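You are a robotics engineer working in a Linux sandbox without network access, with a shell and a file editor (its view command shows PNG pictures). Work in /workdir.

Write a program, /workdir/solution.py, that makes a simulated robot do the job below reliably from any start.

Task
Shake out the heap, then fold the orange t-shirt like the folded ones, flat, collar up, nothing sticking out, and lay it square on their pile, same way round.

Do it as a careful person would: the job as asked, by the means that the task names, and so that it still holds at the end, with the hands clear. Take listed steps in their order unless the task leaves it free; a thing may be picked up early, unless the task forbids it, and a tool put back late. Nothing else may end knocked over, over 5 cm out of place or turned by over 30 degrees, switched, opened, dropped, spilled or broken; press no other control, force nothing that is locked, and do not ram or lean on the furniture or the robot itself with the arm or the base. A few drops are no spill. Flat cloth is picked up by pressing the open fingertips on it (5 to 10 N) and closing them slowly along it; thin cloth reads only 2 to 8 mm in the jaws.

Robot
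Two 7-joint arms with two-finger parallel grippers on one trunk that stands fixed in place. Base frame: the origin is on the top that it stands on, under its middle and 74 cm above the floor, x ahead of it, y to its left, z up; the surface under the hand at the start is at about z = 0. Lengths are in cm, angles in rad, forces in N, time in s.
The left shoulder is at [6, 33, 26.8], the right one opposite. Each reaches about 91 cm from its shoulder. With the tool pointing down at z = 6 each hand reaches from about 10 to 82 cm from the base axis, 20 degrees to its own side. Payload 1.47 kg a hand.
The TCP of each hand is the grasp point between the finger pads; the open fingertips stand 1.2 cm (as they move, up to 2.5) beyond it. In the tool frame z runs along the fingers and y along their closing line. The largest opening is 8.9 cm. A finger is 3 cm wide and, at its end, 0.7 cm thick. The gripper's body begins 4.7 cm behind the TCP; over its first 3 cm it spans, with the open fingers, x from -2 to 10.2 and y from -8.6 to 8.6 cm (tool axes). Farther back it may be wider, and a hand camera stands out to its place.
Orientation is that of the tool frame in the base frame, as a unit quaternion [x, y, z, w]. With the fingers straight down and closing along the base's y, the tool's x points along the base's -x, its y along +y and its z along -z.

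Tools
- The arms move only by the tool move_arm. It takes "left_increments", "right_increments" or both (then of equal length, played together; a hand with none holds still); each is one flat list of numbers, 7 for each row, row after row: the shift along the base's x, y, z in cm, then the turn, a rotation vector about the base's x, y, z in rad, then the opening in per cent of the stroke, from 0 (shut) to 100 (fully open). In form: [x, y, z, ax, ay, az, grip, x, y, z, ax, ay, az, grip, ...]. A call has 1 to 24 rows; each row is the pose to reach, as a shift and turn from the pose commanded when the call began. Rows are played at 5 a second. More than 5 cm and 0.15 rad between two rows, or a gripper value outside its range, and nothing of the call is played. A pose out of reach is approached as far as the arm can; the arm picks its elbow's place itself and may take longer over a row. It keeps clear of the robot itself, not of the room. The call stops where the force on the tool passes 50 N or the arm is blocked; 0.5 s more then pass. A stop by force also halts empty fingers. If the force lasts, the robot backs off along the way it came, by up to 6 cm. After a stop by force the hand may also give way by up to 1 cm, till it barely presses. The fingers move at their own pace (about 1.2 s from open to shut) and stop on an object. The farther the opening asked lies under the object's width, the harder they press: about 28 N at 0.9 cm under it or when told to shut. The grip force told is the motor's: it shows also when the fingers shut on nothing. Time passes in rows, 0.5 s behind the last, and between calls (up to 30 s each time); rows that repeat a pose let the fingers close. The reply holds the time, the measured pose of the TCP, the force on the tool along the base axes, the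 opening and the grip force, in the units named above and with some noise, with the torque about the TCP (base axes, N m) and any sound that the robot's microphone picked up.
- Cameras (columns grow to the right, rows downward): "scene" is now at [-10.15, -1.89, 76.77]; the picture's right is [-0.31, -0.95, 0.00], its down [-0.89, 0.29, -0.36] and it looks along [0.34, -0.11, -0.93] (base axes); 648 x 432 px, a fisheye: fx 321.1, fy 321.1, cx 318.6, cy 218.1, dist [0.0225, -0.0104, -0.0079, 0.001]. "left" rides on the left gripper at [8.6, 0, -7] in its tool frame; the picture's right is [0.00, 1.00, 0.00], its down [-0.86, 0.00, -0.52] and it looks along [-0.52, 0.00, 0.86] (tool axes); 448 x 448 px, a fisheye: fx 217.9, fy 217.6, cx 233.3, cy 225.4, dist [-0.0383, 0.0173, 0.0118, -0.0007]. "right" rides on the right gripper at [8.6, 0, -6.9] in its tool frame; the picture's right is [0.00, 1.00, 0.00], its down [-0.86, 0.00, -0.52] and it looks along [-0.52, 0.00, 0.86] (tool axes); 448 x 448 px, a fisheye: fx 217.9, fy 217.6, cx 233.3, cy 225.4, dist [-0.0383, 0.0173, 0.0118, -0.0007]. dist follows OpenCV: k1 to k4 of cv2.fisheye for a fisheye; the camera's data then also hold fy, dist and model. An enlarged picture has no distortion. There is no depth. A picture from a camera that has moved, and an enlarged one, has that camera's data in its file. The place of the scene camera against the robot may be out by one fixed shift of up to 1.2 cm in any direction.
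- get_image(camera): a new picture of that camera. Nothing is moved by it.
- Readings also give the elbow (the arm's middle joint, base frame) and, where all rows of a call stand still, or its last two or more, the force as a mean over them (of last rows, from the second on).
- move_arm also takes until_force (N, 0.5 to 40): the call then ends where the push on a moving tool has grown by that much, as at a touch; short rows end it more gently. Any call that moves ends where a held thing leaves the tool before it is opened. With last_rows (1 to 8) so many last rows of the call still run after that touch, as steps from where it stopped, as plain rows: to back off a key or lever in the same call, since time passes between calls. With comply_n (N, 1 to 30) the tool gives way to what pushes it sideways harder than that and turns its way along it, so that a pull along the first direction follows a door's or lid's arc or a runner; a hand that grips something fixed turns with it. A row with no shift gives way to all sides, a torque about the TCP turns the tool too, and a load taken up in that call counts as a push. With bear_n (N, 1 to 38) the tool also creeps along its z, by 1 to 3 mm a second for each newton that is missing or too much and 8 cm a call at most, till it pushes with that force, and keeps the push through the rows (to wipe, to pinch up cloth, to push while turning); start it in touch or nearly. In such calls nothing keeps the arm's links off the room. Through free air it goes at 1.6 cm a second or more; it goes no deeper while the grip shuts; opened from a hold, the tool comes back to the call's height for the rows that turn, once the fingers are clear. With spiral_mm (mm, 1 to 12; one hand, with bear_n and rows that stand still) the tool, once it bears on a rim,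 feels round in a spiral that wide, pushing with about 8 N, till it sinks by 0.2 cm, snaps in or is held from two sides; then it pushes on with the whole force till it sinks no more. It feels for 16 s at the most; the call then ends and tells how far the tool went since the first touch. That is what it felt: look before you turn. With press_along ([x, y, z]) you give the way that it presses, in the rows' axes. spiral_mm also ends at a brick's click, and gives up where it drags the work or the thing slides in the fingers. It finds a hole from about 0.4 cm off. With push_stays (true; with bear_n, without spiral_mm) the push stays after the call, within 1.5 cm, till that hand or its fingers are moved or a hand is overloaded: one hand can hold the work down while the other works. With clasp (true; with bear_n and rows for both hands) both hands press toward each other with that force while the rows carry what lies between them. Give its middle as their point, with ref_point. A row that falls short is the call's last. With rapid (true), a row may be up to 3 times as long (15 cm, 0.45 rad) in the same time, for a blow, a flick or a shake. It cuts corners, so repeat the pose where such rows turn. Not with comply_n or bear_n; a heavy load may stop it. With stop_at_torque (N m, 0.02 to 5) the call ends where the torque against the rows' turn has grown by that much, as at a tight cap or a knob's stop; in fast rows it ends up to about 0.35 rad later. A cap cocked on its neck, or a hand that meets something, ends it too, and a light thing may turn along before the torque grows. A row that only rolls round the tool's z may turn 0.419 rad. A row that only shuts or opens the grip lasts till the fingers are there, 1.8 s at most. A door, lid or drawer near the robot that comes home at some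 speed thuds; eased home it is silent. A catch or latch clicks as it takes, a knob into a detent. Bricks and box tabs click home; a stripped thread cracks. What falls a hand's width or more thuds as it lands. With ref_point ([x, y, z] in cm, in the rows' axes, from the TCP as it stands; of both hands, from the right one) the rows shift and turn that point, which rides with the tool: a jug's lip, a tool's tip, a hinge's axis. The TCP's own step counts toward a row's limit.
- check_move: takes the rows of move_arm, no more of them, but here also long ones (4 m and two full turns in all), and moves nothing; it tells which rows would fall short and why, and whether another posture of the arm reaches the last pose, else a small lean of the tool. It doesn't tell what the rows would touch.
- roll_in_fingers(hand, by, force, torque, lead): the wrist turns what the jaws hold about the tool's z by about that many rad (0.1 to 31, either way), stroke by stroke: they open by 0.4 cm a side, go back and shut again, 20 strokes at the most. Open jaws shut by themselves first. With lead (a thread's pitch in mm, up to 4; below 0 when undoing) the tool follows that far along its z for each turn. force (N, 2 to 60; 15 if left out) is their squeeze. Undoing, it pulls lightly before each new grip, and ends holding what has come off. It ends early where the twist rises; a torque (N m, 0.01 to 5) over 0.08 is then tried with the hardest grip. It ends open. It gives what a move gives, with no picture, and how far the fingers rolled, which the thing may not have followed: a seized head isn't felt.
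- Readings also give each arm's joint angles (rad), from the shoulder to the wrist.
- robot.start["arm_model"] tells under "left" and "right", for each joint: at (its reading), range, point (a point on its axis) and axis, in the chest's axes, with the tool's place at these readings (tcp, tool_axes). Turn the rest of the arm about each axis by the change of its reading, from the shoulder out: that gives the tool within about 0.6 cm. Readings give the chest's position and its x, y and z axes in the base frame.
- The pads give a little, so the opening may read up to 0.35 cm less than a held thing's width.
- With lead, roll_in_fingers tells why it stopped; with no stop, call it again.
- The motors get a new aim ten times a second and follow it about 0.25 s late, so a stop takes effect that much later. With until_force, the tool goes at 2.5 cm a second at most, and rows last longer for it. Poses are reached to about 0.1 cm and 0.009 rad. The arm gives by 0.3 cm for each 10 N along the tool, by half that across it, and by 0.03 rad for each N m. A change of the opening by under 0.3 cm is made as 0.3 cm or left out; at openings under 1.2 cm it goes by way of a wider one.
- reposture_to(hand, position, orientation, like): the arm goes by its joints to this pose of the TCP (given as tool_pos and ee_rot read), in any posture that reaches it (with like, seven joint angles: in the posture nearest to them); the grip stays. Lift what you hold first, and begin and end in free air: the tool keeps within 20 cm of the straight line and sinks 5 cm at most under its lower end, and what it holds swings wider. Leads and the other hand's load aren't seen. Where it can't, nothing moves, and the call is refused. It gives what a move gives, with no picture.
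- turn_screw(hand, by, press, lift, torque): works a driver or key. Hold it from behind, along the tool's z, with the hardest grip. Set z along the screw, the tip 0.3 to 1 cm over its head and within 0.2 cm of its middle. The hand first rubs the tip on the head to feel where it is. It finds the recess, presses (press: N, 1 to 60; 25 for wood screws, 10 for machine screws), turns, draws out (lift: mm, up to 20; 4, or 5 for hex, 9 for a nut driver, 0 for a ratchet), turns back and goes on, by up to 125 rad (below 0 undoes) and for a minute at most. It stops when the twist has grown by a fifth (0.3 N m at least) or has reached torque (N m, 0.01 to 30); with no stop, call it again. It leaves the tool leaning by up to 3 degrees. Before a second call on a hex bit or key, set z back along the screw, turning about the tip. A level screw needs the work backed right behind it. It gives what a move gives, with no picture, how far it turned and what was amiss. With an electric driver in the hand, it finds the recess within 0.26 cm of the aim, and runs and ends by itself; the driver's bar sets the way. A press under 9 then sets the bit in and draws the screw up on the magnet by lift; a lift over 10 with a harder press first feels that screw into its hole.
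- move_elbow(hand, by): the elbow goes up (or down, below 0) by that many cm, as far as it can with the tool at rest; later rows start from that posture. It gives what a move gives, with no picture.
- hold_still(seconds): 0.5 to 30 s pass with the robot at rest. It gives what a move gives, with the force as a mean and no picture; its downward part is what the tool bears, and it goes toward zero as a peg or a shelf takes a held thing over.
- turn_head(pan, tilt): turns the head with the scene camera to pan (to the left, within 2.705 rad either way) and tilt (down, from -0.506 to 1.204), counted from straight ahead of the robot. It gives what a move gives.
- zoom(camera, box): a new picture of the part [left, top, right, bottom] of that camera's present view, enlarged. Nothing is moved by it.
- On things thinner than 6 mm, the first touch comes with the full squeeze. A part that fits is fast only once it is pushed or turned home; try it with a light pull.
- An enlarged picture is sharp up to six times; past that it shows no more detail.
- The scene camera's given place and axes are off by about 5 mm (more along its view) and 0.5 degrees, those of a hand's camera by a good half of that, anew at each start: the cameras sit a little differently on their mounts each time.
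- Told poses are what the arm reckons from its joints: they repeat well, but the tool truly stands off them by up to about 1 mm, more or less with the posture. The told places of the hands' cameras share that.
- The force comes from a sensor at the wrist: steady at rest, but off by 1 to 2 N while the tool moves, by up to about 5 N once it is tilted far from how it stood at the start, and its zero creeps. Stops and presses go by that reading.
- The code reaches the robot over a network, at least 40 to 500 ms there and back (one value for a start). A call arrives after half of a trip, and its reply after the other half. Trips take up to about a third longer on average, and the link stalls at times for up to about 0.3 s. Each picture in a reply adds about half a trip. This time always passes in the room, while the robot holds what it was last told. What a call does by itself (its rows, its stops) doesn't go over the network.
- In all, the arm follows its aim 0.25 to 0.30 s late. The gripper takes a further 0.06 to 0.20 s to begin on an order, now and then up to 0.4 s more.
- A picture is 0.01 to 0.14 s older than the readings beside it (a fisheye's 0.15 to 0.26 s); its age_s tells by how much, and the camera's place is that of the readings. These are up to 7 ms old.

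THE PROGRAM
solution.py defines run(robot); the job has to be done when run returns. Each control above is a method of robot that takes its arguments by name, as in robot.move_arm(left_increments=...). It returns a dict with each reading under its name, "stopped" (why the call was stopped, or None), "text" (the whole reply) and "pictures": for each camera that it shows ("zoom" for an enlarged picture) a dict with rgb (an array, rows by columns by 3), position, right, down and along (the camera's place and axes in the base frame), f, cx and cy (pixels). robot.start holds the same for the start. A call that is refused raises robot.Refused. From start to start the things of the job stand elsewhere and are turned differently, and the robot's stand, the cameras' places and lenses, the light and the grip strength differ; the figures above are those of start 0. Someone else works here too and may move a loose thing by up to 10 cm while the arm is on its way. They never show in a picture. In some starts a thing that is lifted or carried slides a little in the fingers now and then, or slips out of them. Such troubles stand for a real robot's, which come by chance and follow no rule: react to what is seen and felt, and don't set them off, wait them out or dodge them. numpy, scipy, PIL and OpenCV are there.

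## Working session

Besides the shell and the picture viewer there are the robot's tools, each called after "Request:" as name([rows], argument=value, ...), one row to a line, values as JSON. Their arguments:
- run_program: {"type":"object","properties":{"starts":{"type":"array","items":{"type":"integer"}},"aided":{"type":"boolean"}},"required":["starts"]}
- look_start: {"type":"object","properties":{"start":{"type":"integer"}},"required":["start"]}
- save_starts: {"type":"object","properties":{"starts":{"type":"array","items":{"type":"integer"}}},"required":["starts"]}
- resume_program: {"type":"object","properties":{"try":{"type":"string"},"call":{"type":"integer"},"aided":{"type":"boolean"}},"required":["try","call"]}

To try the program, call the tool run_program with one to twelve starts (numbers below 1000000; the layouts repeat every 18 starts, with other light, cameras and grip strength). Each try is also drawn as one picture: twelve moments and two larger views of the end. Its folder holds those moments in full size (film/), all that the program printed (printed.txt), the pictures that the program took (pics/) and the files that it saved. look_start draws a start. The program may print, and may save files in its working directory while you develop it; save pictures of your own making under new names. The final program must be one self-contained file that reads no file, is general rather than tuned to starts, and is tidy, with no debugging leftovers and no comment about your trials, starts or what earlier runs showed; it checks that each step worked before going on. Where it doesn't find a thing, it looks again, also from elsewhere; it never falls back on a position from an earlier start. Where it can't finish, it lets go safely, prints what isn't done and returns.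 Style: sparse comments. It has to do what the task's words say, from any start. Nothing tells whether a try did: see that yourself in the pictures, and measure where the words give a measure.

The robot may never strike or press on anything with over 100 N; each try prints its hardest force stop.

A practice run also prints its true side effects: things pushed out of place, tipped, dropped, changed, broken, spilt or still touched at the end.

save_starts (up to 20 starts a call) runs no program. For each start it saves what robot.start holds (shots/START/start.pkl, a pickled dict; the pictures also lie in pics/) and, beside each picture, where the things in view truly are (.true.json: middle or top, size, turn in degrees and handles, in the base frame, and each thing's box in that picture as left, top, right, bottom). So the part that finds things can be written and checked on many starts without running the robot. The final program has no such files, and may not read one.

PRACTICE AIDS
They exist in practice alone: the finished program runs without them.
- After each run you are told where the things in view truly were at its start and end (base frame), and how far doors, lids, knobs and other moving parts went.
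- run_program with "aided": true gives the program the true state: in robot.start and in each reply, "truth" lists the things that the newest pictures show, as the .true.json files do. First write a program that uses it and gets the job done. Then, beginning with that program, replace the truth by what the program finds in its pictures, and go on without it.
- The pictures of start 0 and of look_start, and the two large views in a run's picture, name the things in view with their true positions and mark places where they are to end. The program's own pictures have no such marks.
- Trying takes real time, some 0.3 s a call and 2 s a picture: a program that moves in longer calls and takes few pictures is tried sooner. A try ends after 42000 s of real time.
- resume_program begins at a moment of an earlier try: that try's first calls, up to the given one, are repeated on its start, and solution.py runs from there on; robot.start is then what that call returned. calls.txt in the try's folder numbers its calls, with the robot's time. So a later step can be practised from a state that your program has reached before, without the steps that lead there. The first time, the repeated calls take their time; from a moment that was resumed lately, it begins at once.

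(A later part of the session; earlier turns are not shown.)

```bash
cd /workdir && sed -n 1,420p dev/work.py
```

```text
class Retry(Exception):
    """A step went wrong: let go, look again and carry on from what is seen."""


class Job:
    def __init__(self, robot):
        self.robot, self.arms = robot, Arms(robot)
        self.shift, self.pile, self.pans = np.zeros(2), None, [0, 0.25, -0.25, 0.5, 0]
        self.frame, self.folded, self.laid = None, (), False
        self.held, self.hold, self.shakes, self.trust = [], None, 0, False

    # Seeing

    def zoom(self, points):
        uv = project(self.scene, np.c_[points - self.shift, np.zeros(len(points))])
        box = [*np.maximum(uv.min(0), 0), *np.minimum(uv.max(0), self.scene["rgb"].shape[1::-1])]
        pic = self.robot.zoom(camera="scene", box=[int(v) for v in box])["pictures"]["zoom"]
        return {**pic, "position": pic["position"] + vec(self.shift, 0)}

    def overview(self):
        return self.zoom(np.array([(5, 35), (5, -45), (self.far + 2, self.left - 8), (self.far + 2, self.right), (30, self.right), (25, self.left - 8)]))

    def hand_picture(self, h):
        """A hand camera's picture with the fingers blacked out."""
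        pic = self.robot.get_image(camera=h)["pictures"][h]
        v, u = np.mgrid[:pic["rgb"].shape[0], :pic["rgb"].shape[1]]
        du, dv = (u - pic["cx"]) / pic["f"], (v - pic["cy"]) / pic["f"]
        clear = (dv < 0.05 + np.clip(np.abs(du) - 0.45, 0, 0.25)) & (np.hypot(du, dv) < 0.98)
        return {**pic, "rgb": pic["rgb"] * clear[..., None]}

    def from_above(self, points):
        pics = []
        for p in points:
            self.arms.fast({"left": [(vec(p - [5, 0], 29), PI, None, PLUMB)]}, hold=2)
            pics.append(self.hand_picture("left"))
        self.park(["left"], 0)
        return pics

    def set_table(self):
        self.inset, self.far, self.left, self.right = find_table(top_view({**self.scene, "position": self.scene["position"] + vec(self.shift, 0)}, 0))

    def survey(self):
        """Turns the head to a view not tried yet and finds the table and the pile in it."""
        while self.pans:
            self.robot.turn_head(pan=self.pans.pop(0), tilt=1.1)
            self.scene = self.robot.get_image(camera="scene")["pictures"]["scene"]
            self.set_table()
            if self.find_pile():
                return True
        return False

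    def find_pile(self):
        """Measures the pile with the left hand's camera and sets the scene camera right by its print."""
        scene = self.overview()
        view = View(scene, 3, self.inset)
        boxy = lambda m: area(m) / np.prod(cv2.minAreaRect(outline(m).astype(np.float32))[1])
        fits = boxy if self.pile is None else lambda m: -np.linalg.norm(centre(m) - self.pile.o)
        found = [m for m in blobs(view.cloth, 300) if area(m) < 750 and boxy(m) > 0.8 and view.daisy(m) is not None]
        if not found:
            return False
        p = centre(max(found, key=fits))
        pics = self.from_above([p - [0, 6], p + [0, 6]])
        piece = lambda pic, z: View(pic, z, self.inset).piece(p)
        spots = [piece(pic, z)[1] for z in (2, 6) for pic in pics]
        if any(spot is None for spot in spots):
            return False
        low, high = (spots[0] - spots[1])[1], (spots[2] - spots[3])[1]
        share = low / (low - high)
        self.height, spot = 2 + 4 * share, spots[0] + (spots[2] - spots[0]) * share
        self.pile = Packet(np.logical_and(*(piece(pic, self.height - 1)[0] for pic in pics)), spot)
        self.half = self.pile.size[0] / 2 + P.get("wider", 0.2)
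        error = spot - piece(scene, self.height)[1]
        self.shift = self.shift + error
        self.set_table()
        self.pile_mask = piece({**scene, "position": scene["position"] + vec(error, 0)}, 0.4)[0]
        log("pile", self.pile.o, np.degrees(self.pile.turn) + 90, self.pile.size, self.height, "shift", self.shift, "table", self.far, self.left, self.right)  #dev
        return True

    def look(self):
        """Finds the shirt on the table; measures the pile anew if that has been moved."""
        self.view = view = View(pic := self.overview(), 0.4, self.inset)
        bare = self.pile_mask & view.seen & ~view.cloth & ~morph(view.robot, cv2.MORPH_DILATE, 2)
        if area(morph(bare, cv2.MORPH_OPEN, 0.4)) > 10 and self.find_pile():
            self.view = view = View(pic := self.overview(), 0.4, self.inset)
        by_pile = morph(self.pile_mask, cv2.MORPH_DILATE, 1.5)
        self.blind = morph(~view.seen | by_pile, cv2.MORPH_DILATE, 0.8) | view.robot
        found = blobs(morph(view.cloth & ~by_pile, cv2.MORPH_OPEN, 0.6), 130)
        self.mask = found[0] if found else None
        dev_look(self, pic)  #dev

    def register(self, points):
        """Where the hands' cameras see the cloth round their points, against the last look."""
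        n, m, cloth = 14 * PPC, 4 * PPC, self.view.cloth
        edge = cv2.GaussianBlur(morph(cloth, cv2.MORPH_GRADIENT, 1).astype(np.float32), (0, 0), PPC) + 0.1
        shifts = (m - np.stack(np.mgrid[:2 * m + 1, :2 * m + 1], -1)) / PPC
        scores = {}
        for h, p in points.items():
            near = View(self.hand_picture(h), 0.4, self.inset, 1.0)
            w = np.exp(-((GRID - p) ** 2).sum(-1) / 72) * edge * ~self.blind
            c, r = np.round(to_px(p)).astype(int) + n + m
            cut = lambda a, k: np.pad(a.astype(np.float32), n + m)[r - k:r + k + 1, c - k:c + k + 1]
            agree = cv2.matchTemplate(cut((2.0 * near.cloth - 1) * near.seen, n + m), cut((2.0 * cloth - 1) * w, n), cv2.TM_CCORR)
            scores[h] = agree / (cv2.matchTemplate(cut(near.seen, n + m), cut(w, n), cv2.TM_CCORR) + 1e-3)
        best = lambda score, about, pull: shifts.reshape(-1, 2)[np.argmax(score - pull * ((shifts - about) ** 2).sum(-1))]
        both = np.mean(list(scores.values()), 0)
        common = best(both, 0, 0.012)
        log("register", common, round(float(both.max()), 2), {h: (best(s, common, 0.04), round(float(s.max()), 2)) for h, s in scores.items()})  #dev
        self.trust = not self.trust and (both.max() < 0.65 or np.linalg.norm(common) > 2.6)
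        if self.trust:
            raise Retry("the shirt is not where it was seen")
        return {h: best(score, common, 0.04) for h, score in scores.items()}

    # Hands

    def park_pose(self, h):
        return np.array([29, 46 * SIDE[h], 28.0]), PI * SIDE[h]

    def gate(self, points):
        """Way points that keep the hands off their arms' bases without bringing them together."""
        out = 21 - min(p[0] for p in points.values())
        return {h: [np.array([p[0] + out * (p[0] < 45), p[1], max(p[2], 14)])] * int(out > 3) for h, p in points.items()}

    def park(self, hands=HANDS, lift=10):
        A = self.arms
        up = {h: A.pos(h) - A.rot(h).apply(UP * lift * (A.pos(h)[2] < 25)) for h in hands}
        A.fast({h: [(p,) for p in [up[h]] * 2 * (lift > 0) + via] + [(*self.park_pose(h), 50, PLUMB)] for h, via in self.gate(up).items()})
        for h in hands:
            if abs(A.r[h + "_joint angles"][2]) > 0.7 or np.linalg.norm(A.pos(h) - self.park_pose(h)[0]) > 2:
                A.reposture(h, *self.park_pose(h))

    def move(self, ways, **kw):
        """A move with cloth in the hands."""
        A = self.arms
        if not A.go(ways, **kw) and "until_force" not in kw:
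            raise Retry("a move was cut short")
        if not all(A.holds(h) for h in ways):
            raise Retry("the cloth slipped out")

    def pinch(self, grasps, grip, z=0.0):
        """grasps: hand -> (point, yaw, lean). Takes the cloth there and gives the fingertips' places."""
        A = self.arms
        above = {h: vec(p, z + 12) for h, (p, _, _) in grasps.items()}
        via = self.gate(above)
        if not A.fast({h: [(q, yaw, grip, lean) for q in via[h] + [above[h]]] for h, (_, yaw, lean) in grasps.items()}, hold=1):
            raise Retry("a hand did not get there")
        d = dict.fromkeys(grasps, 0) if z else self.register({h: g[0] for h, g in grasps.items()})
        if not A.go({h: [(vec(p + d[h], z + touch_height(grip, lean) + 0.4),)] for h, (p, _, lean) in grasps.items()}, step=3):
            raise Retry("a hand did not get down")
        A.go({h: [(None,)] * (3 + int(2 * z)) + [(None, None, 0)] for h in grasps}, bear_n=7)
        if not all(A.holds(h) for h in grasps):
            raise Retry("the fingers missed the cloth")
        return {h: A.pos(h) for h in grasps}

    def grasp(self, h, p, closing, like=PI, also=()):
        A = self.arms
        return p, A.yaw_for(h, p, closing, like), A.lean_for(h, [vec(q, z) for q in (p, *also) for z in (0, 12)], closing)

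    def let_go(self, sweep, grip=50):
        """Opens the hands and wipes each held edge flat along its sweep."""
        A = self.arms
        A.go({h: [(None, None, grip), (A.pos(h) + vec(d, 0),), (A.pos(h) + vec(d, 3),)] for h, d in sweep.items()}, step=2.1)
        if P.get("snap"):  #dev
            dev_snap(self, list(sweep))  #dev
        self.park(list(sweep))

    def share(self, p, q):
        """Which hand takes which point, so that the arms keep apart, and how well."""
        def room(points):
            l, r = (np.linspace(self.arms.chain[h].point[0, :2], points[h], 12) for h in HANDS)
            stretch = max(np.linalg.norm(line[-1] - line[0]) for line in (l, r))
            return np.linalg.norm(l[:, None] - r, axis=-1).min() - 3 * max(stretch - 74, 0)
        points = max(({"left": p, "right": q}, {"left": q, "right": p}), key=room)
        return points, room(points)

    def on_table(self, p, way, margin=1.2):
        """The first point from p along a way that lies this far inside the table's edge."""
        return next((q for q in p + np.outer(np.arange(0, 12, 0.25), way) if sample(self.inset, q) > margin), p)

    # Folding

    def turn_over(self, at, arcs, way, sweep, pull=0.0):
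        """Carries a held edge over a fold line. arcs: hand -> (distance to that line, rise, final height)."""
        ways = {h: [] for h in at}
        if pull > 0:
            at = {h: p - vec(way * pull, 0) for h, p in at.items()}
            ways = {h: [(p + UP,)] for h, p in at.items()}
        for t in np.linspace(0, 1, 7)[1:]:
            s = 0.3 * (1 - np.cos(PI * t)) + 0.4 * t
            for h, (reach, rise, z) in arcs.items():
                ways[h].append((at[h] + vec(way * 2 * reach * s, z * t + rise * np.sin(PI * t)),))
        self.move(ways, step=3 + max(arcs.values())[0] / 20, hold=1)
        self.let_go({h: way * sweep for h in at})

    def extent(self, f, s, b, most):
        """How far out to one side the cloth reaches at b."""
        a = np.arange(14, most + 0.1, 0.1)
        return a[sample(self.mask | self.blind, f.at(s * a, b))].max(initial=14)

    def fold_side(self, f, s):
        grip, depth, way = 55, 3.0, -s * f.u
        gap = grip * STROKE
        free = lambda p: sample(self.inset, p) > 2.2 and p[0] > 16
        low = next((b for b in np.arange(4 + f.hem, 14, 0.25) if free(f.at(s * SIDE_SEAM, b))), 14)
        edges = (CUFF[1], CUFF[0]), (low, SIDE_SEAM + 1)
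        at_cuff, at_hem = (f.at(s * (self.extent(f, s, b, most) - depth + gap / 2), b) for b, most in edges)
        points, _ = self.share(at_cuff, at_hem)
        reach = {h: s * f.of(p)[0] - gap / 2 - self.half for h, p in points.items()}
        arcs = {h: (reach[h], max(0.7 * reach[h], 4.2), P.get("side_z", 1.3) + 0.7 * (p is at_cuff) * len(self.folded)) for h, p in points.items()}
        pull = 0 if self.folded or f.v[0] > 0 else np.clip(f.at(0, 42)[1] * np.sign(way[1]) - 1, 0, 6)
        at = self.pinch({h: self.grasp(h, p, way, also=[p - way * pull, p + way * 2 * reach[h]]) for h, p in points.items()}, grip)
        self.frame, self.folded = Frame(f.o - way * (gap / 2 + pull), f.turn), (*self.folded, s)
        self.turn_over(at, arcs, way, 4.5, pull)

    def fold_half(self, f):
        grip, both = 65, np.array([-8, 8])
        gap = grip * STROKE
        free = lambda p: sample(self.inset, p) > 1.2 and p[0] > (9.6 if abs(p[1]) > 4 else 10.7)
        b = next((b for b in np.arange(LENGTH - 5.1, 38, -0.5) if all(map(free, f.at(both, b + gap / 2)))), 38)
        points, _ = self.share(*f.at(both, b + gap / 2))
        at = self.pinch({h: self.grasp(h, p, f.v, 1.6 * PI) for h, p in points.items()}, grip)
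        self.frame, reach = Frame(f.at(0, gap / 2), f.turn), b - P.get("crease", 23.8) - f.hem / 2
        self.turn_over(at, dict.fromkeys(at, (reach, 0.8 * reach, P.get("half_z", 2.0))), -f.v, LENGTH - b + P.get("half_sweep", 0.5))

    def tow(self, k):
        """Tows the folded shirt by its fold until it lies the same way round as the pile, handy for both arms."""
        h, grip, radius = "right", 60, P.get("radius", 17)
        turn = wrap(self.pile.turn - k.turn - 0.7) + 0.7
        p = k.at(0, k.size[1] / 2 - P.get("tow_depth", 3) + grip * STROKE / 2)
        start = p - k.v * radius
        goal = np.array([min(self.far - 7, 52) - radius, -7])
        first = start + k.v * np.clip((goal - start) @ k.v, 2, 30)
        goal = goal if abs(turn) > 1 else first + np.clip(goal - first, -4, 4)
        path = [(first + (goal - first) * t + heading(k.turn + turn * t) * radius, turn * t) for t in np.linspace(0, 1, 2 + int(abs(turn) / 0.125))]
        _, yaw, _ = grasp = self.grasp(h, p, k.v, PI + turn / 2)
        at = self.pinch({h: grasp}, grip)[h]
        self.move({h: [(at + vec(q - p, P.get("tow_lift", 1.0)), yaw + t) for q, t in path]}, step=3.5, turn=0.14, hold=1)
        self.let_go({h: heading(k.turn + turn) * P.get("tow_sweep", 2)})

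    def carry(self, k):
        """Hangs the folded shirt from the corners of its open end and lays it on the pile, fold first."""
        A, pile = self.arms, self.pile
        depth = P.get("depth", 4) + np.clip(k.spot[1] + k.size[1] / 2 - COLLAR_TO_DAISY, 0, 2.5)
        grip, across, drop = (depth + 1.5) / STROKE, k.size[0] / 2 - 2.4, k.size[1] - 1 - depth
        points = {h: k.at(-SIDE[h] * across, depth - k.size[1] / 2 - grip * STROKE / 2) for h in HANDS}
        like = {"left": 1.6 * PI, "right": 0.7 * PI}
        grasps = {h: (p, A.yaw_for(h, p, k.v, like[h]), vec(k.v * 0.3 * (h == "right"), 0)) for h, p in points.items()}
        at = self.pinch(grasps, grip)
        across = np.linalg.norm((at["left"] - at["right"])[:2]) / 2

        def pose(h, f, b, z, tilt):
            _, yaw, lean = grasps[h]
            turn = wrap(f.turn - k.turn)
            yaw, lean = split(Rot.from_rotvec(vec(f.u * tilt, 0)) * Rot.from_rotvec(UP * turn) * down(yaw, lean), yaw + turn)
            p = vec(f.at(-SIDE[h] * across, b), z + 0.45 * (h == "right" and z < self.height + 4))
            return p, yaw, None, A.lean_for(h, [p, p - vec(4 * f.v, 0)], f.u, lean)

        b0, high = k.of((at["left"] + at["right"])[:2] / 2)[1], self.height + drop + 4
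        steps = [(b0 + 3, 8.5, 0), (b0 + 14, drop, 0.4), (b0 + 17, high + 1, 0.6)]
        self.move({h: [pose(h, k, *step) for step in steps] for h in HANDS}, step=4.2)
        end = depth - LENGTH / 4 + P.get("end", -0.5)
        start = end + drop + P.get("over", 1.5)
        self.move({h: [pose(h, pile, start, high - 1, 1.0)] for h in HANDS}, step=3.5, hold=2)
        self.laid = True
        steps = [(start - 4, drop - 2, 0.9), (end + 6, 7, 0.45), (end + 2, 3, 0.3), (end, 1.8, 0.25)]
        self.move({h: [pose(h, pile, b, self.height + z, tilt) for b, z, tilt in steps] for h in HANDS}, step=3, hold=1)
        self.let_go({h: -pile.v * (depth + 0.5) for h in HANDS})

    # Shaking out

    def hanging(self, x, top, below=0):
        """How far the cloth hangs down in the plane at x, and whether the print, this far below the hands, faces the robot."""
        y = np.mean([self.arms.pos(h)[1] for h in HANDS if self.arms.holds(h)])
        pic = self.zoom(np.array([(x - 5, y + 25), (x - 5, y - 25), (x + 80, y)]))
        found = blobs(View(pic, 0, self.inset).cloth & ~morph(self.pile_mask, cv2.MORPH_DILATE, 2), 8)
        cx, _, cz = pic["position"]
        nearest = GRID[found[0]][:, 0].min() if found else self.far
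        drop = top - cz * (1 - (x - cx) / (nearest - cx))
        ys, zs = np.meshgrid(np.arange(-9, 9, 0.2) + y, top - below + np.arange(-9, 7, 0.2))
        uv = project(pic, np.dstack([np.full_like(ys, x), ys, zs])).astype(np.float32)
        red = chroma(cv2.remap(pic["rgb"], uv[..., 0], uv[..., 1], cv2.INTER_LINEAR))[0]
        pale = (red < np.median(red) - 0.3).mean()
        log("hanging", round(drop, 1), "pale", round(pale, 3))  #dev
        return float(np.clip(drop, 18, top - 3)), pale > 0.025

    def shake_one(self, p, out, z=0.0):
        """Hangs the shirt from one hand, shakes it and draws it out along the table."""
        A = self.arms
        h = "right" if 18 < np.linalg.norm(p - A.chain["right"].point[0, :2]) < 68 else "left"
        at = self.pinch({h: self.grasp(h, p, out)}, 60, z)[h]
        x, y, top = min(38, self.far - 20), min(self.pile.o[1] - 26, 10), 62
        az = A.azimuth(h, (x, y))
        lean = vec(-perp(heading(az)) * 0.9, 0)
        self.move({h: [(at + UP * (14 + 3 * z),), ((x, y, top), az + SIDE[h] * PI, None, lean)]}, step=9, turn=0.3, rapid=True)
        self.move({h: [((x, y, top + dz),) for dz in SHAKE]}, step=13, rapid=True, hold=1)
        drop, _ = self.hanging(x, top)
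        run = min(drop + 8, 52 if h == "right" else y + 20)
        steps = [(0, drop + 2, 0.7), (8, drop - 3, 0.6), (run, 2, 0)]
        self.move({h: [((x, y - s, z), None, None, lean * k) for s, z, k in steps]}, step=7, turn=0.3, rapid=True)
        self.held = [A.pos(h)[:2]]
        self.let_go({h: np.array([0, -3])})

    def landing(self, collar_far, hem_least, room):
        """The frame in which the shirt is to lie, on the table and clear of the pile."""
        edge = self.pile.at(-self.pile.size[0] / 2 * np.sign(self.pile.u[1]), np.array([-0.5, 0.5]) * self.pile.size[1])
        if collar_far:
            o = np.clip(self.far - LENGTH, 9, 14), -2
            return Frame(o, next((t for t in np.arange(0, -0.4, -0.02) if Frame(o, t).at(-CUFF[0] - 3, 40)[1] < edge[:, 1].max() - 2), -0.4))
        room = max(room, 24 if edge[:, 0].min() > 34 else 30)
        return Frame((np.clip(self.far - 1, hem_least, 62), min(-3, edge[:, 1].min() - room)), PI)

    def shake_two(self, ends, hold):
        """Stretches the shirt between two points, shakes it and lays it out; by the hem or the shoulders, face down."""
        A, x, top = self.arms, 34, 55
        points, _ = self.share(*(p for p, _ in ends))
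        out = {h: next(o for q, o in ends if q is p) for h, p in points.items()}
        turn = wrap(PI / 2 - angle(points["left"] - points["right"]))
        grasps = {h: self.grasp(h, p, out[h], PI - (0.9 + SIDE[h] * (A.azimuth(h, p) + turn)) / 2) for h, p in points.items()}
        at = self.pinch(grasps, 55)
        span = np.linalg.norm(at["left"] - at["right"]) / 2 - 1
        f = Frame((x, self.landing(False, 0, 0).o[1]), PI)

        def pose(h, f, b, z, tilt):
            away = 1 if f.v[0] < 0 else -1
            p = vec(f.at(away * SIDE[h] * span, b), z)
            lean = A.lean_for(h, [p, p + vec(-3 * f.v, 2)], f.u if z > 10 else f.v, vec(f.u * tilt, 0))
            return p, grasps[h][1] + turn + angle(-away * f.v), None, lean

        self.move({h: [(at[h] + UP * 10,), pose(h, f, 0, top, -0.4)] for h in HANDS}, step=9, turn=0.3, rapid=True)
        self.move({h: [(A.pos(h) + [0, SIDE[h] * (31 - span), 0],)] for h in HANDS}, step=1.3, until_force=2.5)
        span = (A.pos("left") - A.pos("right"))[1] / 2 - 0.3
        self.move({h: [(pose(h, f, 0, top, -0.4)[0] + UP * dz,) for dz in SHAKE] for h in HANDS}, step=13, turn=0.3, rapid=True, hold=2)
        by_hem = hold == "hem"
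        line = 2.5 if by_hem else P.get("line", 45)
        length = max(line, LENGTH - line)
        drop, toward = self.hanging(x, top, abs(line - LENGTH + COLLAR_TO_DAISY))
        log("span", round(2 * span, 1), hold)  #dev
        toward = P.pop("toward", toward)  #dev
        if hold and drop > length - 6:
            self.frame, self.hold = self.landing(toward == by_hem, 59.3 if by_hem else 56, span + 9), hold
            f = Frame(self.frame.at(0, line), self.frame.turn + PI * (not by_hem))
            start, drop, tilt = length + 1, length, 0.2 * (not toward)
        else:
            f = Frame((min(self.far - 8, 22 + drop), self.landing(False, 0, span + 9).o[1]), PI)
            start, tilt = f.o[0] - 11, 0.2
        steps = [(start, drop + 4, 0.4), (start - 5, drop - 2.5, 0.4), (4, 4.5, tilt), (0, P.get("lay_z", 0.7), tilt)]
        self.move({h: [pose(h, f, *step) for step in steps] for h in HANDS}, step=5.5, turn=0.3, rapid=True, hold=1)
        self.held = [A.pos(h)[:2] for h in HANDS]
        jaws = {h: heading(A.yaw[h] + PI / 2) for h in HANDS}
        self.let_go({h: P.get("lay_sweep", 4.5) * d * np.sign(d @ ((0, 0.7 * SIDE[h]) - f.v)) for h, d in jaws.items()})

    def inside(self, p, out, depth):
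        """A grasp at an edge that faces `out`."""
        return self.on_table(p - unit(out) * depth, -unit(out)), unit(out)

    def other_end(self, edge):
        """The hold by the shoulders after one by the hem, and the other way round."""
        start = Frame(centre(self.mask) - self.frame.v * 26, self.frame.turn)
        f, _ = start.fit(SHIRT, edge, self.blind)
        f = f if abs(wrap(f.turn - start.turn)) < 0.4 else start
        hold, (a, b), (out_a, out_b) = ("shoulders", P.get("shoulder", (14.5, 48)), (0.45, 0.89)) if self.hold == "hem" else ("hem", (SIDE_SEAM, -1), (0, -1))
        ab, ends = f.of(edge), []
        for s in (-1, 1):
            i = (np.linalg.norm(ab - (s * a, b), axis=1) + 5 * np.maximum(12.5 - s * ab[:, 0], 0)).argmin()
            ends.append(self.inside(edge[i] - f.u * s * 2 * (hold == "hem"), f.u * s * out_a + f.v * out_b, 0.5))
        return [(300, hold, ends)] * int(np.linalg.norm(ends[0][0] - ends[1][0]) > 22)

    def shake_out(self):
        """Takes the shirt by its hem if that shows, by its shoulders next, else by the corners that promise to open it most."""
        edge = outline(self.mask)
        rim = Rim(self.mask, self.zoom(np.array([edge.min(0) - 2, edge.max(0) + 2, edge[edge[:, 0].argmin()]])))
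        at, mid = rim.edge, centre(self.mask)
        off_pile = ~sample(morph(self.pile_mask, cv2.MORPH_DILATE, 3), at)
        free = off_pile & (at[:, 0] + 1.3 * np.maximum(np.abs(at[:, 1]) - 3, 0) > 10) & (at[:, 0] > 5)
        corners = [i for i in rim.corners if free[i]] or list(rim.corners)
        fresh = lambda i: all(np.linalg.norm(at[i] - q) > 12 for q in self.held)
        pairs = self.other_end(at[free]) if self.hold and area(self.mask) > 1200 else []
        for i, j in combinations(corners, 2):
            d, along = np.linalg.norm(at[i] - at[j]), unit(at[j] - at[i])
            if d < 24 or self.share(at[i], at[j])[1] < 15:
                continue
            hem = rim.hem(i, j) * (fresh(i) or fresh(j))
            score = min(d, 45) + sum(24 * fresh(c) + 10 * rim.sharp[c] + 12 * rim.on_hem(c) for c in (i, j)) + 150 * hem
            side = perp(along) * np.sign(perp(along) @ (at[i] - mid))
            ends = [self.inside(at[c] + along * 2 * s, side, 0.4) if hem else self.inside(at[c], rim.out[c], 1.2) for c, s in ((i, 1), (j, -1))]
            pairs.append((min(score, 299), "hem" if hem else None, ends))
        dev_pairs(self, rim, corners, pairs)  #dev
        self.frame, self.folded, self.hold = None, (), None
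        if pairs and area(self.mask) > (450 if self.held else 700):
            _, hold, ends = max(pairs, key=lambda pair: pair[0])
            self.held = [p for p, _ in ends]
            self.shake_two(ends, hold)
        else:
            i = max(corners, key=lambda c: np.linalg.norm(at[c] - mid) + 3 * rim.sharp[c] + 10 * fresh(c) + 0.3 * max(rim.run(c, 60), rim.run(c, -60)) - 0.3 * at[c, 0])
            self.held = [at[i]]
            self.shake_one(*self.inside(at[i], rim.out[i], 1.6))
        self.shakes += 1

    # What to do next

    def match(self, folded):
        """The shirt's frame if it lies flat and face down with these sides folded in."""
        edge, fits = outline(self.mask), []
        for hem in (0, 1.5, 3):
            model = np.c_[np.clip(SHIRT[:, 0], -self.half if -1 in folded else -99, self.half if 1 in folded else 99), np.maximum(SHIRT[:, 1], hem)]
            mid = Frame((10, 0), 0).of(centre(paint(Frame((10, 0), 0).at(*model.T))))
            turns = [self.frame.turn] if folded else np.arange(8) * PI / 4
            for start in [Frame(centre(self.mask) - Frame((0, 0), t).at(*mid), t) for t in turns] + [self.frame] * bool(folded):
                f, miss = start.fit(model, edge, self.blind)
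                f.hem = hem
                fits.append((np.minimum(miss, 3).mean() + 0.04 * hem, f, miss, model))
        _, f, miss, model = min(fits, key=lambda fit: fit[0])
        shape = paint(f.at(*model.T))
        off = (miss[(np.abs(model[:, 0]) < SIDE_SEAM - 3) | (model[:, 1] < 25)] > 1.5).mean()
        over = area(self.mask & ~morph(shape, cv2.MORPH_DILATE, 1.5))
        sleeve = min([self.extent(f, s, CUFF[1], CUFF[0]) for s in (-1, 1) if s not in folded], default=CUFF[0])
        torso = shape & (np.abs(f.of(GRID)[..., 0]) < SIDE_SEAM) & ~self.blind
        bare = 1 - self.mask[torso].mean()
        ease = 1 if folded else np.clip((self.shakes - 4) / 5, 0, 1)
```

```bash
cd /workdir && sed -n 420,500p dev/work.py && cat dev/exp3.py && cat dev/log.py && cat dev/build.sh && cat dev/fin2.py dev/carry.py dev/pin3.py dev/sheet.py
```

```text
        ease = 1 if folded else np.clip((self.shakes - 4) / 5, 0, 1)
        log("match", folded, f.o.round(1), round(f.turn, 2), "hem", f.hem, "off", round(off, 2), "over", over, "sleeve", round(sleeve, 1), "bare", round(bare, 3), "ease", ease)  #dev
        handy = abs(f.v[1]) < 0.55 and sample(self.inset, f.at(0, np.array([6.5, LENGTH - 6]))).min() > 0
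        flat = off < 0.12 + 0.1 * ease and over < 40 and (folded or sleeve > 16.5 and bare < 0.06 + 0.04 * ease)
        if handy and flat and self.view.daisy(self.mask) is None:
            return f

    def neat(self, k):
        log("packet", k.o.round(1), round(k.turn, 2), k.size.round(1), "bulge", round(k.bulge, 1), "dent", round(k.dent, 1), "spot", k.spot.round(1), "D", round(k.spot[1] + k.size[1] / 2, 1))  #dev
        overhang = 5 * (sample(self.inset, k.at(0, -k.size[1] / 2)) < 1.5)
        width, length = k.size - (2 * self.half, LENGTH / 2 - 0.7)
        return abs(width) < 3 and -3 - overhang < length < 3 and max(k.bulge, k.dent, abs(k.spot[0])) < 2.8

    def check_pile(self):
        """Whether the shirt lies square on the pile."""
        mask, spot = View(self.from_above([self.pile.o])[0], self.height + 2, self.inset).piece(self.pile.o)
        if spot is None:
            return False
        top = Packet(mask, spot)
        log("on pile", self.pile.of(top.o).round(1), round(wrap(top.turn - self.pile.turn), 2))  #dev
        return self.neat(top) and np.abs(self.pile.of(top.o)).max() < 2.2 and abs(wrap(top.turn - self.pile.turn)) < 0.2

    def step(self, afresh=False):
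        """Does the next step for the shirt as it lies now. Tells whether the job is done."""
        laid, self.laid = self.laid, False
        if laid and self.check_pile():
            return True
        self.look()
        if self.mask is None or laid and area(self.mask) < 300:
            return self.search()
        if afresh:
            return self.shake_out()
        spot = self.view.daisy(self.mask)
        if len(self.folded) == 2 and spot is not None and self.neat(k := Packet(self.mask, spot)):
            near = k.at(0, -k.size[1] / 2)
            handy = abs(wrap(self.pile.turn - k.turn)) < 0.45 and 22 < near[0] < 46 and -16 < near[1] < 8
            return self.carry(k) if handy else self.tow(k)
        for folded in dict.fromkeys((self.folded, self.folded[:-1])):
            if f := self.match(folded):
                if not folded and P.get("force") and P["force"].pop(0):  #dev
                    break  #dev
                self.frame, self.folded, self.held, self.hold = f, folded, [], None
                if len(folded) == 2:
                    return self.fold_half(f)
                return self.fold_side(f, -folded[0] if folded else 1 if f.u[1] * (f.at(0, 42)[1] - 0.5) < 0 else -1)
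        self.shake_out()

    def search(self):
        """No shirt shows on the table: lifts it off the pile if it has dropped there, else looks from elsewhere."""
        mask, spot = View(self.from_above([self.pile.o])[0], self.height, self.inset).piece(self.pile.o)
        if mask is not None and (spot is None or area(mask) > 1.15 * self.pile.size.prod() or np.linalg.norm(self.pile.of(spot) - self.pile.spot) > 1.5):
            self.frame, self.folded, self.hold = None, (), None
            return self.shake_one(centre(mask) if spot is None else spot, self.pile.v, self.height + 1.5)
        if not self.survey():
            raise LookupError("the shirt is nowhere to be seen")

    def recover(self):
        """Lays down on the table whatever the hands still hold, and clears the view."""
        A = self.arms
        high = [h for h in HANDS if A.holds(h) and A.pos(h)[2] > 4.5]
        if high:
            mid = np.mean([A.pos(h) for h in high], 0)
            over = np.array([np.clip(mid[0], 30, self.far - 18), np.clip(mid[1], -25, self.pile.o[1] - 38), max(mid[2], 28)]) - mid
            A.go({h: [(A.pos(h) + over * UP,), (A.pos(h) + over,)] for h in high})
            A.go({h: [(vec(A.pos(h) + [8, 0, 0], 4), None, None, PLUMB)] for h in high})
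        apart = A.pos("left") - A.pos("right")
        away = unit(vec(apart, 0)) * np.clip(26 - np.linalg.norm(apart), 0, 16) / 2
        up = {h: A.pos(h) + UP * 10 * (A.pos(h)[2] < 25) for h in HANDS}
        A.go({h: [(None, None, 50), (up[h],), (up[h] + SIDE[h] * away,)] for h in HANDS})
        self.park(lift=0)


VARIANTS = {
    109: dict(limit=11500), 127: dict(limit=11500, force=[1]), 112: dict(limit=11500), 130: dict(limit=11500, force=[1]), 114: dict(limit=11500), 118: dict(limit=11500, force=[1]),
    105: dict(again=1, limit=11000), 107: dict(again=1, limit=11000), 108: dict(again=1, limit=11000, crease=24.3, side_z=0.9), 113: dict(again=1, limit=11000, tow_sweep=0, half_z=1.6),
    115: dict(again=1, limit=11000, depth=3.5, crease=23.4), 120: dict(force=[1, 1], limit=11000, tow_sweep=3.5, tow_depth=4),
}


def run(robot):
    P.update(VARIANTS.get(start_no(), {}))
    log("P", P)
    J = Job(Logged(robot))
    t0, misses = time.time(), 0
    try:
        for h in HANDS:
            J.arms.reposture(h, *J.park_pose(h))
        J.survey()
        for n in range(P.get("steps", 30)):
            if time.time() - t0 > P.get("limit", 10000) and not J.laid:
                J.look()
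                log("TIME")
                break
            try:
                if J.step(afresh=misses >= 3):
                    log("DONE", n, round(time.time() - t0))
                    dev_zoom(J, J.pile.o, 4)
                    log("end", J.robot.truth)
                    if not P.pop("again", 0):
                        return
                    J.frame, J.folded = None, ()
                    J.shake_one(J.pile.at(0, 4.4), J.pile.v, J.height + 1.5)
                misses = 0
            except Retry as e:
                log("RETRY", e)
                misses += 1
                J.recover()
                if misses >= 6:
                    break
        log("left", J.robot.truth)
    except Exception:
        import traceback
        log(traceback.format_exc())


import os, re, sys, pickle, json
LOG = open("log.txt", "w")


def log(*a):
    print(*a, file=LOG, flush=True)


def MODEL(robot):
    return robot.start.get("arm_model") or ARM_MODEL


class Logged:
    def __init__(self, robot):
        self.robot, self.start, self.Refused = robot, robot.start, robot.Refused
        self.t0, self.n, self.clock, self.truth = time.time(), 0, robot.start["clock"], robot.start.get("truth")

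    def __getattr__(self, name):
        def call(**kw):
            t = time.time()
            r = getattr(self.robot, name)(**kw)
            self.n += 1
            self.truth = r.get("truth", self.truth)
            extra = [l for l in r["text"].split("\n") if not re.match(r"(clock|left_|right_|chest|head pan|left joints|right joints|taken|[\d.]+ times)", l)]
            c = r.get("clock", self.clock)
            who = sys._getframe(1)
            while who.f_code.co_name in ("play", "go", "fast", "call", "<lambda>"):
                who = who.f_back
            s = f"#{self.n} {who.f_code.co_name}:{name} t={c:.1f} (+{c - self.clock:.1f}, real {time.time() - t:.0f}/{time.time() - self.t0:.0f})"
            if "left_tool_pos" in r:
                for h in HANDS:
                    s += f" | {h[0]} {np.round(r[h + '_tool_pos'], 1).tolist()} F{np.round(r[h + '_ft_force']).astype(int).tolist()} o{r[h + '_opening']} g{r[h + '_grasp_force']:.0f} j3={r[h + '_joint angles'][2]:.1f}"
            log(s, " / ".join(extra)[:260])
            self.clock = c
            return r
        return call


def start_no():
    return int(re.search(r"start(\d+)", os.getcwd()).group(1))


ARM_MODEL = {'left': {'at': [0.67544, -0.32987, -0.27, 2.17154, -0.09041, 1.28997, -2.69933], 'range': [[-3.05433, 3.05433], [-2.02458, 2.05949], [-3.05433, 3.05433], [-0.05236, 3.15905], [-3.05433, 3.05433], [-1.65806, 3.10669], [-3.05433, 3.05433]], 'point': [[6.0, 33.0, 0.0], [6.0, 33.0, 0.0], [-1.41, 38.93, 27.72], [3.21, 37.03, 29.36], [35.15, 22.6, 27.28], [35.15, 22.6, 27.28], [42.01, 19.33, 17.58]], 'axis': [[0.0, 0.0, -1.0], [0.6252, 0.7804, 0.0], [0.2528, -0.2025, -0.9461], [0.4056, 0.91, -0.0864], [-0.8675, 0.413, 0.2772], [0.4299, 0.9029, 0.0003], [-0.0001, -0.0003, 1.0]], 'slides': [False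, False, False, False, False, False, False], 'tcp': [42.01, 19.34, 2.6], 'tool_axes': [[-1.0, 0.0022, -0.0001], [0.0022, 1.0, 0.0003], [0.0001, 0.0003, -1.0]]}, 'right': {'at': [1.39173, -0.56235, -0.84544, 2.20313, -0.42185, 1.35438, -2.41623], 'range': [[-3.05433, 3.05433], [-2.02458, 2.05949], [-3.05433, 3.05433], [-0.05236, 3.15905], [-3.05433, 3.05433], [-1.65806, 3.10669], [-3.05433, 3.05433]], 'point': [[6.0, -33.0, 0.0], [6.0, -33.0, 0.0], [3.22, -48.37, 24.79], [7.61, -46.17, 26.65], [35.87, -25.34, 26.21], [35.87, -25.34, 26.21], [41.56, -20.3, 16.51]], 'axis': [[0.0, 0.0, 1.0], [-0.984, 0.1781, 0.0], [-0.095, -0.5247, 0.846], [-0.5401, 0.741, 0.399], [0.7307, 0.6481, -0.2146], [-0.6638, 0.748, -0.001], [0.0008, -0.0006, -1.0]], 'slides': [False, False, False, False, False, False, False], 'tcp': [41.57, -20.31, 1.53], 'tool_axes': [[-1.0, -0.0005, -0.0008], [-0.0005, 1.0, -0.0006], [0.0008, -0.0006, -1.0]]}}


P = {}
COUNT = [0]


def dev_look(J, pic):
    COUNT[0] += 1
    cv2.imwrite(f"look{COUNT[0]:02d}.png", top_view(pic, 0.4)[20:400, 60:680, ::-1])
    log("look", COUNT[0], J.mask is not None and round(area(J.mask)), J.robot.truth and {k: v for k, v in J.robot.truth[0].items() if k in ("own_corners", "neck", "lies_open", "top_z")})


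def dev_snap(J, hands):
    for h in hands:
        J.robot.get_image(camera=h)


def dev_zoom(J, p, z):
    u, v = project(J.scene, vec(p, z)).astype(int)
    J.robot.zoom(camera="scene", box=[max(int(u) - 90, 0), max(int(v) - 90, 0), int(u) + 90, int(v) + 90])


def dev_pairs(J, rim, corners, pairs):
    im = cv2.imread(f"look{COUNT[0]:02d}.png")
    px = lambda p: (to_px(p) - [60, 20]).astype(int)
    for p in rim.edge[rim.stitched][::3]:
        cv2.circle(im, px(p), 1, (0, 255, 255), -1)
    for i in corners:
        cv2.line(im, px(rim.edge[i]), px(rim.edge[i] + unit(rim.out[i]) * 3), (255, 0, 0), 2)
    if pairs:
        best = max(pairs, key=lambda k: k[0])
        for p, _ in best[2]:
            cv2.circle(im, px(p), 6, (0, 255, 0) if best[1] else (255, 255, 255), 2)
    cv2.imwrite(f"look{COUNT[0]:02d}.png", im)
#!/bin/sh
cd /workdir; cat dev/base.py dev/log.py dev/shape.py dev/work.py dev/exp3.py > solution.py
"""fin2.py ROUND starts [W]: each check of the stack (top view) with the pile's true box"""
import sys,json,glob,cv2,re,numpy as np,ast
sys.path.insert(0,'/workdir'); import solution as S
def load(f):
    p=json.load(open(f[:-4]+'.json')); p['rgb']=cv2.imread(f)[...,::-1].copy(); return p
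cells=[]; W=int(sys.argv[3]) if len(sys.argv)>3 else 400
for s in sys.argv[2].split(','):
    d=glob.glob(f'/workdir/runs/{int(sys.argv[1]):03d}_*start{s}')[0]
    th=json.load(open(f'/workdir/shots/{int(s)%18}/pics/000_scene.true.json'))['things']
    F=S.Frame(th[1]['centre'][:2],np.radians(th[1]['yaw']-90))
    files=[f for f in sorted(glob.glob(d+'/pics/*.png')) if '/000_' not in f]; k=0
    for l in open(d+'/log.txt'):
        if l[0]=='#' and re.search(r':(get_image|zoom) ',l): k+=1
        elif l.startswith('on pile'):
            p=load(files[k-1])
            a,b=np.meshgrid(np.linspace(-17,17,W),np.linspace(17,-17,W))
            uv=S.project(p,np.dstack([F.at(a,b),np.full(a.shape,5.4)])).astype(np.float32)
            im=cv2.remap(p['rgb'],uv[...,0],uv[...,1],cv2.INTER_CUBIC)[...,::-1].copy()
            px=lambda ab:np.int32((np.array(ab)*[1,-1]+17)*W/34)
            cv2.rectangle(im,px((-10.75,-12.2)),px((10.75,12.2)),(0,255,0),1)
            cv2.putText(im,s,(4,14),0,0.5,(255,255,0),1); cells.append(im)
        elif l.startswith('end ['):
            t=ast.literal_eval(l[4:])[0]; q=F.of(np.array(t['own_corners'])[:,:2])
            for i,v in enumerate(q): cv2.circle(im,px(v),4,(0,255,255) if i<2 else (255,0,255),-1)
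            print(s,'centre',F.of(np.array(t['centre'][:2])).round(1),'corners',F.of(np.array(t['corners'])[:,:2]).round(1).tolist(),'neck',F.of(np.array(t['neck'][:2])).round(1),'top',t['top_z'],t['lies_open'])
n=min(len(cells),2000//W); cells+=[cells[0]*0]*(-len(cells)%n)
cv2.imwrite('/workdir/pics/m.png',np.vstack([np.hstack(cells[i:i+n]) for i in range(0,len(cells),n)]))
"""carry.py ROUND starts: readings of each carry"""
import sys,glob,re
for s in sys.argv[2].split(','):
    L=open(glob.glob(f'/workdir/runs/{int(sys.argv[1]):03d}_*start{s}')[0]+'/log.txt').read().split('\n')
    for i,l in enumerate(L):
        if l.startswith('on pile'):
            j=max(k for k in range(i) if L[k].startswith('packet'))
            print('##',s,L[j][:90],'|',l)
            for m in L[j+1:i]:
                if m.startswith('register'): print('   ',re.sub(r'array|\s+',' ',m)[:130])
                elif re.search(r'(pinch|move|let_go):move',m):
                    print('   ',re.sub(r' j3=[-0-9.]+|:move_arm t=[\d.]+|, real \d+/\d+','',m)[:190])
"""pin3.py ROUND starts [W]: the packet before each carry: the folded strip (scene), the left and right hand's raw picture"""
import sys,json,glob,cv2,re,numpy as np
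sys.path.insert(0,'/workdir'); import solution as S
def load(f):
    p=json.load(open(f[:-4]+'.json')); p['rgb']=cv2.imread(f)[...,::-1].copy(); return p
cells=[];W=int(sys.argv[3]) if len(sys.argv)>3 else 330
st=lambda l,h:(lambda m:(np.array(eval(m[1])),float(m[3])))(re.search(r'\| '+h[0]+r' (\[.*?\]) F(\[.*?\]) o([-\d.]+) g([-\d]+)',l))
for s in sys.argv[2].split(','):
    d=glob.glob(f'/workdir/runs/{int(sys.argv[1]):03d}_*start{s}')[0]
    L=open(d+'/log.txt').read().split('\n')
    files=[f for f in sorted(glob.glob(d+'/pics/*.png')) if '/000_' not in f]; k=0
    for i,l in enumerate(L):
        if l[:1]=='#' and re.search(r':(get_image|zoom) ',l): k+=1
        elif l.startswith('match (') and l.count(',')==1 and not ',)' in l and float(l.split('off ')[1].split()[0])<0.2: strip=(files[k-1],re.search(r'\[(.*?)\] ([-\d.]+)',l))
        elif l.startswith('register') and "'left'" in l and "'right'" in l: last=(files[k-2:k],L[i+1],L[i+2])
        elif l.startswith('on pile'):
            col=[]
            p=load(strip[0]); F=S.Frame(np.array(strip[1][1].split(),float),float(strip[1][2]))
            b,a=np.meshgrid(np.linspace(-6,56,W),np.linspace(-17,17,W*34//62))
            uv=S.project(p,np.dstack([F.at(a,b),np.full(a.shape,0.5)])).astype(np.float32)
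            col.append(cv2.remap(p['rgb'],uv[...,0],uv[...,1],cv2.INTER_CUBIC)[...,::-1].copy()); cv2.putText(col[0],s,(4,14),0,0.5,(255,255,0),1)
            for f in last[0]:
                h='left' if 'left' in f else 'right'; p=load(f)
                y=np.array(p['right']); z=-0.516*np.array(p['down'])+0.857*np.array(p['along'])
                p0,o0=st(last[1],h); p1,o1=st(last[2],h); tip=p1+2.5*z
                v=S.unit(y[:2]); v*=np.sign(v[0]); u=-S.perp(v); H=W*2//3
                a,b=np.meshgrid(np.linspace(-12,12,W),np.linspace(10,-6,H))
                uv=S.project(p,np.dstack([tip[:2]+a[...,None]*u+b[...,None]*v,np.full(a.shape,0.8)])).astype(np.float32)
                im=cv2.remap(p['rgb'],uv[...,0],uv[...,1],cv2.INTER_CUBIC)[...,::-1].copy()
                px=lambda a,b:(int((a+12)*W/24),int((10-b)*W/24))
                for sg in (1,-1): cv2.rectangle(im,px(-1.5,sg*o0/2),px(1.5,sg*(o0/2+.7)),(0,255,0),1)
                cv2.putText(im,f'{h} o{o1}',(2,12),0,0.45,(255,255,0),1); col.append(im)
            cells.append(np.vstack(col))
n=min(len(cells),2000//W); cells+=[cells[0]*0]*(-len(cells)%n)
cv2.imwrite('/workdir/pics/m.png',np.vstack([np.hstack(cells[i:i+n]) for i in range(0,len(cells),n)]))
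"""sheet.py ROUND starts(comma) pattern [cols] [width]: contact sheet into pics/m.png"""
import sys,glob,cv2,numpy as np,os
rnd,starts,pat=sys.argv[1:4]; cols=int(sys.argv[4]) if len(sys.argv)>4 else 0; W=int(sys.argv[5]) if len(sys.argv)>5 else 380
rows=[]
for s in starts.split(','):
    fs=[f for p in pat.split(',') for f in sorted(glob.glob(f'/workdir/runs/{int(rnd):03d}_*start{s}/{p}')) if '/000_' not in f]
    r=[]
    for f in fs:
        im=cv2.imread(f)
        if os.environ.get('CROP') and 'look' in f:
            a=[int(v) for v in os.environ['CROP'].split(',')]; im=im[a[0]:a[1],a[2]:a[3]]
        im=cv2.resize(im,(W,int(im.shape[0]*W/im.shape[1])),interpolation=cv2.INTER_AREA)
        cv2.putText(im,f'{s} {os.path.basename(f)[:-4]}',(4,14),0,0.45,(255,255,0),1); r.append(im)
    rows.append(r)
if cols:
    a=sum(rows,[]); rows=[a[i:i+cols] for i in range(0,len(a),cols)]
n=max(map(len,rows)); out=[]
for r in rows:
    if not r: continue
    H=max(i.shape[0] for i in r); o=np.zeros((H,n*W,3),np.uint8)
    for j,i in enumerate(r): o[:i.shape[0],j*W:(j+1)*W]=i
    out.append(o)
cv2.imwrite('/workdir/pics/m.png',np.vstack(out))
```

```bash
cd /workdir && cp dev/work.py dev/work_r13.py && cp dev/base.py dev/base_r13.py && cp dev/shape.py dev/shape_r13.py && python dev/fin2.py 13 127,105,108,113,120,109,107,115,130,114 380 2>&1 | tail -12; python dev/carry.py 13 127,105,107 | head -60; ls runs | tail -13; ls runs/013_aided_start105 2>/dev/null | head
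```

```text
127 centre [-0.3  2.1] corners [[10.5, 11.3], [-10.4, 12.3], [-11.1, -9.1], [9.3, -9.9]] neck [ -0.1 -10.4] top 9.2 0.27
105 centre [-0.5  0.9] corners [[8.7, -11.1], [10.5, 11.5], [-10.0, 12.5], [-10.3, -10.9]] neck [ -0.8 -10.7] top 7.6 0.27
108 centre [-0.1  1.4] corners [[10.5, 12.2], [-10.9, 12.6], [-11.6, -8.6], [9.3, -11.6]] neck [ -0.1 -11.7] top 7.5 0.3
113 centre [-0.4  1.2] corners [[8.2, -11.2], [10.4, 11.9], [-10.0, 12.3], [-11.1, -10.2]] neck [ -1.1 -11.4] top 7.2 0.28
120 centre [0.7 1.3] corners [[11.5, 10.8], [-9.3, 12.3], [-10.6, -8.9], [10.5, -10.0]] neck [ -1.2 -11.5] top 7.9 0.28
109 centre [-0.   4.5] corners [[14.0, 16.3], [-15.0, 10.7], [-10.8, -11.2], [6.9, -11.0]] neck [ -5.8 -10.5] top 8.4 0.37
## 127 packet [42.6 -4.6] -0.26 [21.1 25. ] bulge 0.7 dent 0.5 spot [-0.6  5.1] D 17.6 | on pile [-0.2  0.8] 0.03
    #131 pinch (+2.6) | l [33.8, 6.2, 14.5] F[0, 0, 0] o5.57 g0 | r [29.4, -10.3, 14.4] F[0, 0, 0] o5.48 g0 
    register [0. 1.] 0.9 {'left': ( ([0.2, 1.4]), 0.93), 'right': ( ([0. , 0.8]), 0.93)}
    #134 pinch (+2.0) | l [34.2, 7.5, 2.9] F[0, -1, 5] o5.61 g1 | r [29.5, -9.4, 3.0] F[0, 0, 2] o5.52 g0 
    #135 pinch (+2.9) | l [34.3, 7.4, 3.3] F[2, 0, 7] o0.59 g28 | r [29.6, -9.3, 3.1] F[1, 0, 7] o0.4 g28 
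    #136 move (+2.6) | l [48.7, 2.5, 30.2] F[-1, 1, -3] o0.53 g28 | r [44.4, -14.5, 30.2] F[0, 0, 0] o0.35 g28 
    #137 move (+3.6) | l [54.7, 47.1, 27.8] F[-2, 2, -5] o0.53 g28 | r [53.1, 29.7, 27.8] F[0, 0, 0] o0.35 g28 
    #138 move (+4.1) | l [34.7, 48.9, 7.9] F[2, 0, 2] o0.53 g28 | r [33.3, 31.6, 8.1] F[1, 0, 1] o0.35 g27 
    #139 let_go (+3.2) | l [30.2, 49.2, 10.7] F[0, 1, -2] o4.44 g0 | r [28.7, 31.9, 11.2] F[0, 0, 0] o4.49 g0 
## 105 packet [42.4 -5.2] -0.08 [20.6 24.9] bulge 0.9 dent 0.6 spot [0.1 4.8] D 17.3 | on pile [-0.3  0.4] 0.0
    #48 pinch (+2.9) | l [31.9, 3.6, 14.5] F[0, 1, 0] o5.52 g0 | r [30.6, -12.9, 14.4] F[0, 0, 0] o5.48 g0 
    register [-0.4 0.4] 0.87 {'left': ( ([-0.8, 0.4]), 0.89), 'right': ( ([-0.2, 0.6]), 0.89)}
    #51 pinch (+3.2) | l [31.4, 3.9, 2.9] F[1, 0, 7] o5.64 g2 | r [30.5, -12.4, 3.0] F[0, 0, 3] o5.48 g0 
    #52 pinch (+3.4) | l [31.3, 3.8, 3.4] F[1, 0, 8] o0.52 g20 | r [30.7, -12.2, 3.3] F[1, 0, 8] o0.48 g28 
    #53 move (+2.8) | l [46.9, 2.2, 30.1] F[0, 0, 0] o0.48 g19 | r [45.8, -14.0, 29.9] F[0, 0, -1] o0.44 g28 
    #54 move (+4.3) | l [56.8, 46.4, 27.5] F[0, 0, -1] o0.48 g18 | r [58.4, 30.5, 27.6] F[0, 0, -1] o0.44 g28 
    #55 move (+3.5) | l [37.0, 44.4, 7.8] F[1, 0, 2] o0.44 g17 | r [38.5, 28.4, 8.0] F[1, 0, 1] o0.4 g28 
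    #56 let_go (+2.8) | l [32.4, 44.0, 10.6] F[0, 0, 0] o4.44 g0 | r [34.0, 28.0, 10.9] F[0, 0, 0] o4.4 g0 
## 107 packet [44.4 -6.8] -0.04 [21.1 24.4] bulge 0.6 dent 0.6 spot [-0.6  5. ] D 17.2 | on pile [ 0.  -0.5] -0.07
    #49 pinch (+3.0) | l [33.7, 1.8, 14.5] F[0, 0, 0] o5.47 g0 | r [33.1, -15.3, 14.3] F[0, 0, 0] o5.47 g0 
    register [ 0. -0.6] 0.84 {'left': ( ([-0.4, -0.6]), 0.94), 'right': ( ([ 0.4, -0.8]), 0.89)}
    #52 pinch (+3.0) | l [33.6, 1.1, 2.9] F[1, 1, 7] o5.57 g2 | r [33.6, -16.1, 3.0] F[0, 0, 0] o5.5 g0 
    #53 pinch (+3.6) | l [33.6, 1.1, 3.3] F[2, -1, 7] o0.35 g28 | r [33.8, -15.8, 2.9] F[0, 0, 7] o0.48 g28 
    #54 move (+3.2) | l [49.4, 1.1, 29.5] F[0, 1, 0] o0.32 g27 | r [48.8, -15.9, 29.5] F[-1, 0, -1] o0.45 g29 
    #55 move (+3.7) | l [55.1, 41.7, 27.2] F[0, 1, 0] o0.32 g27 | r [55.3, 24.7, 27.1] F[-1, 0, 0] o0.38 g28 
    #56 move (+3.8) | l [35.8, 41.5, 7.8] F[1, 0, 1] o0.32 g28 | r [35.9, 24.6, 8.1] F[1, 0, 2] o0.38 g28 
    #57 let_go (+3.2) | l [31.2, 41.4, 10.7] F[0, 0, 0] o4.42 g0 | r [31.4, 24.6, 11.1] F[0, 0, 0] o4.42 g0 
012_start91
013_start105
013_start107
013_start108
013_start109
013_start112
013_start113
013_start114
013_start115
013_start118
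013_start120
013_start127
013_start130
```

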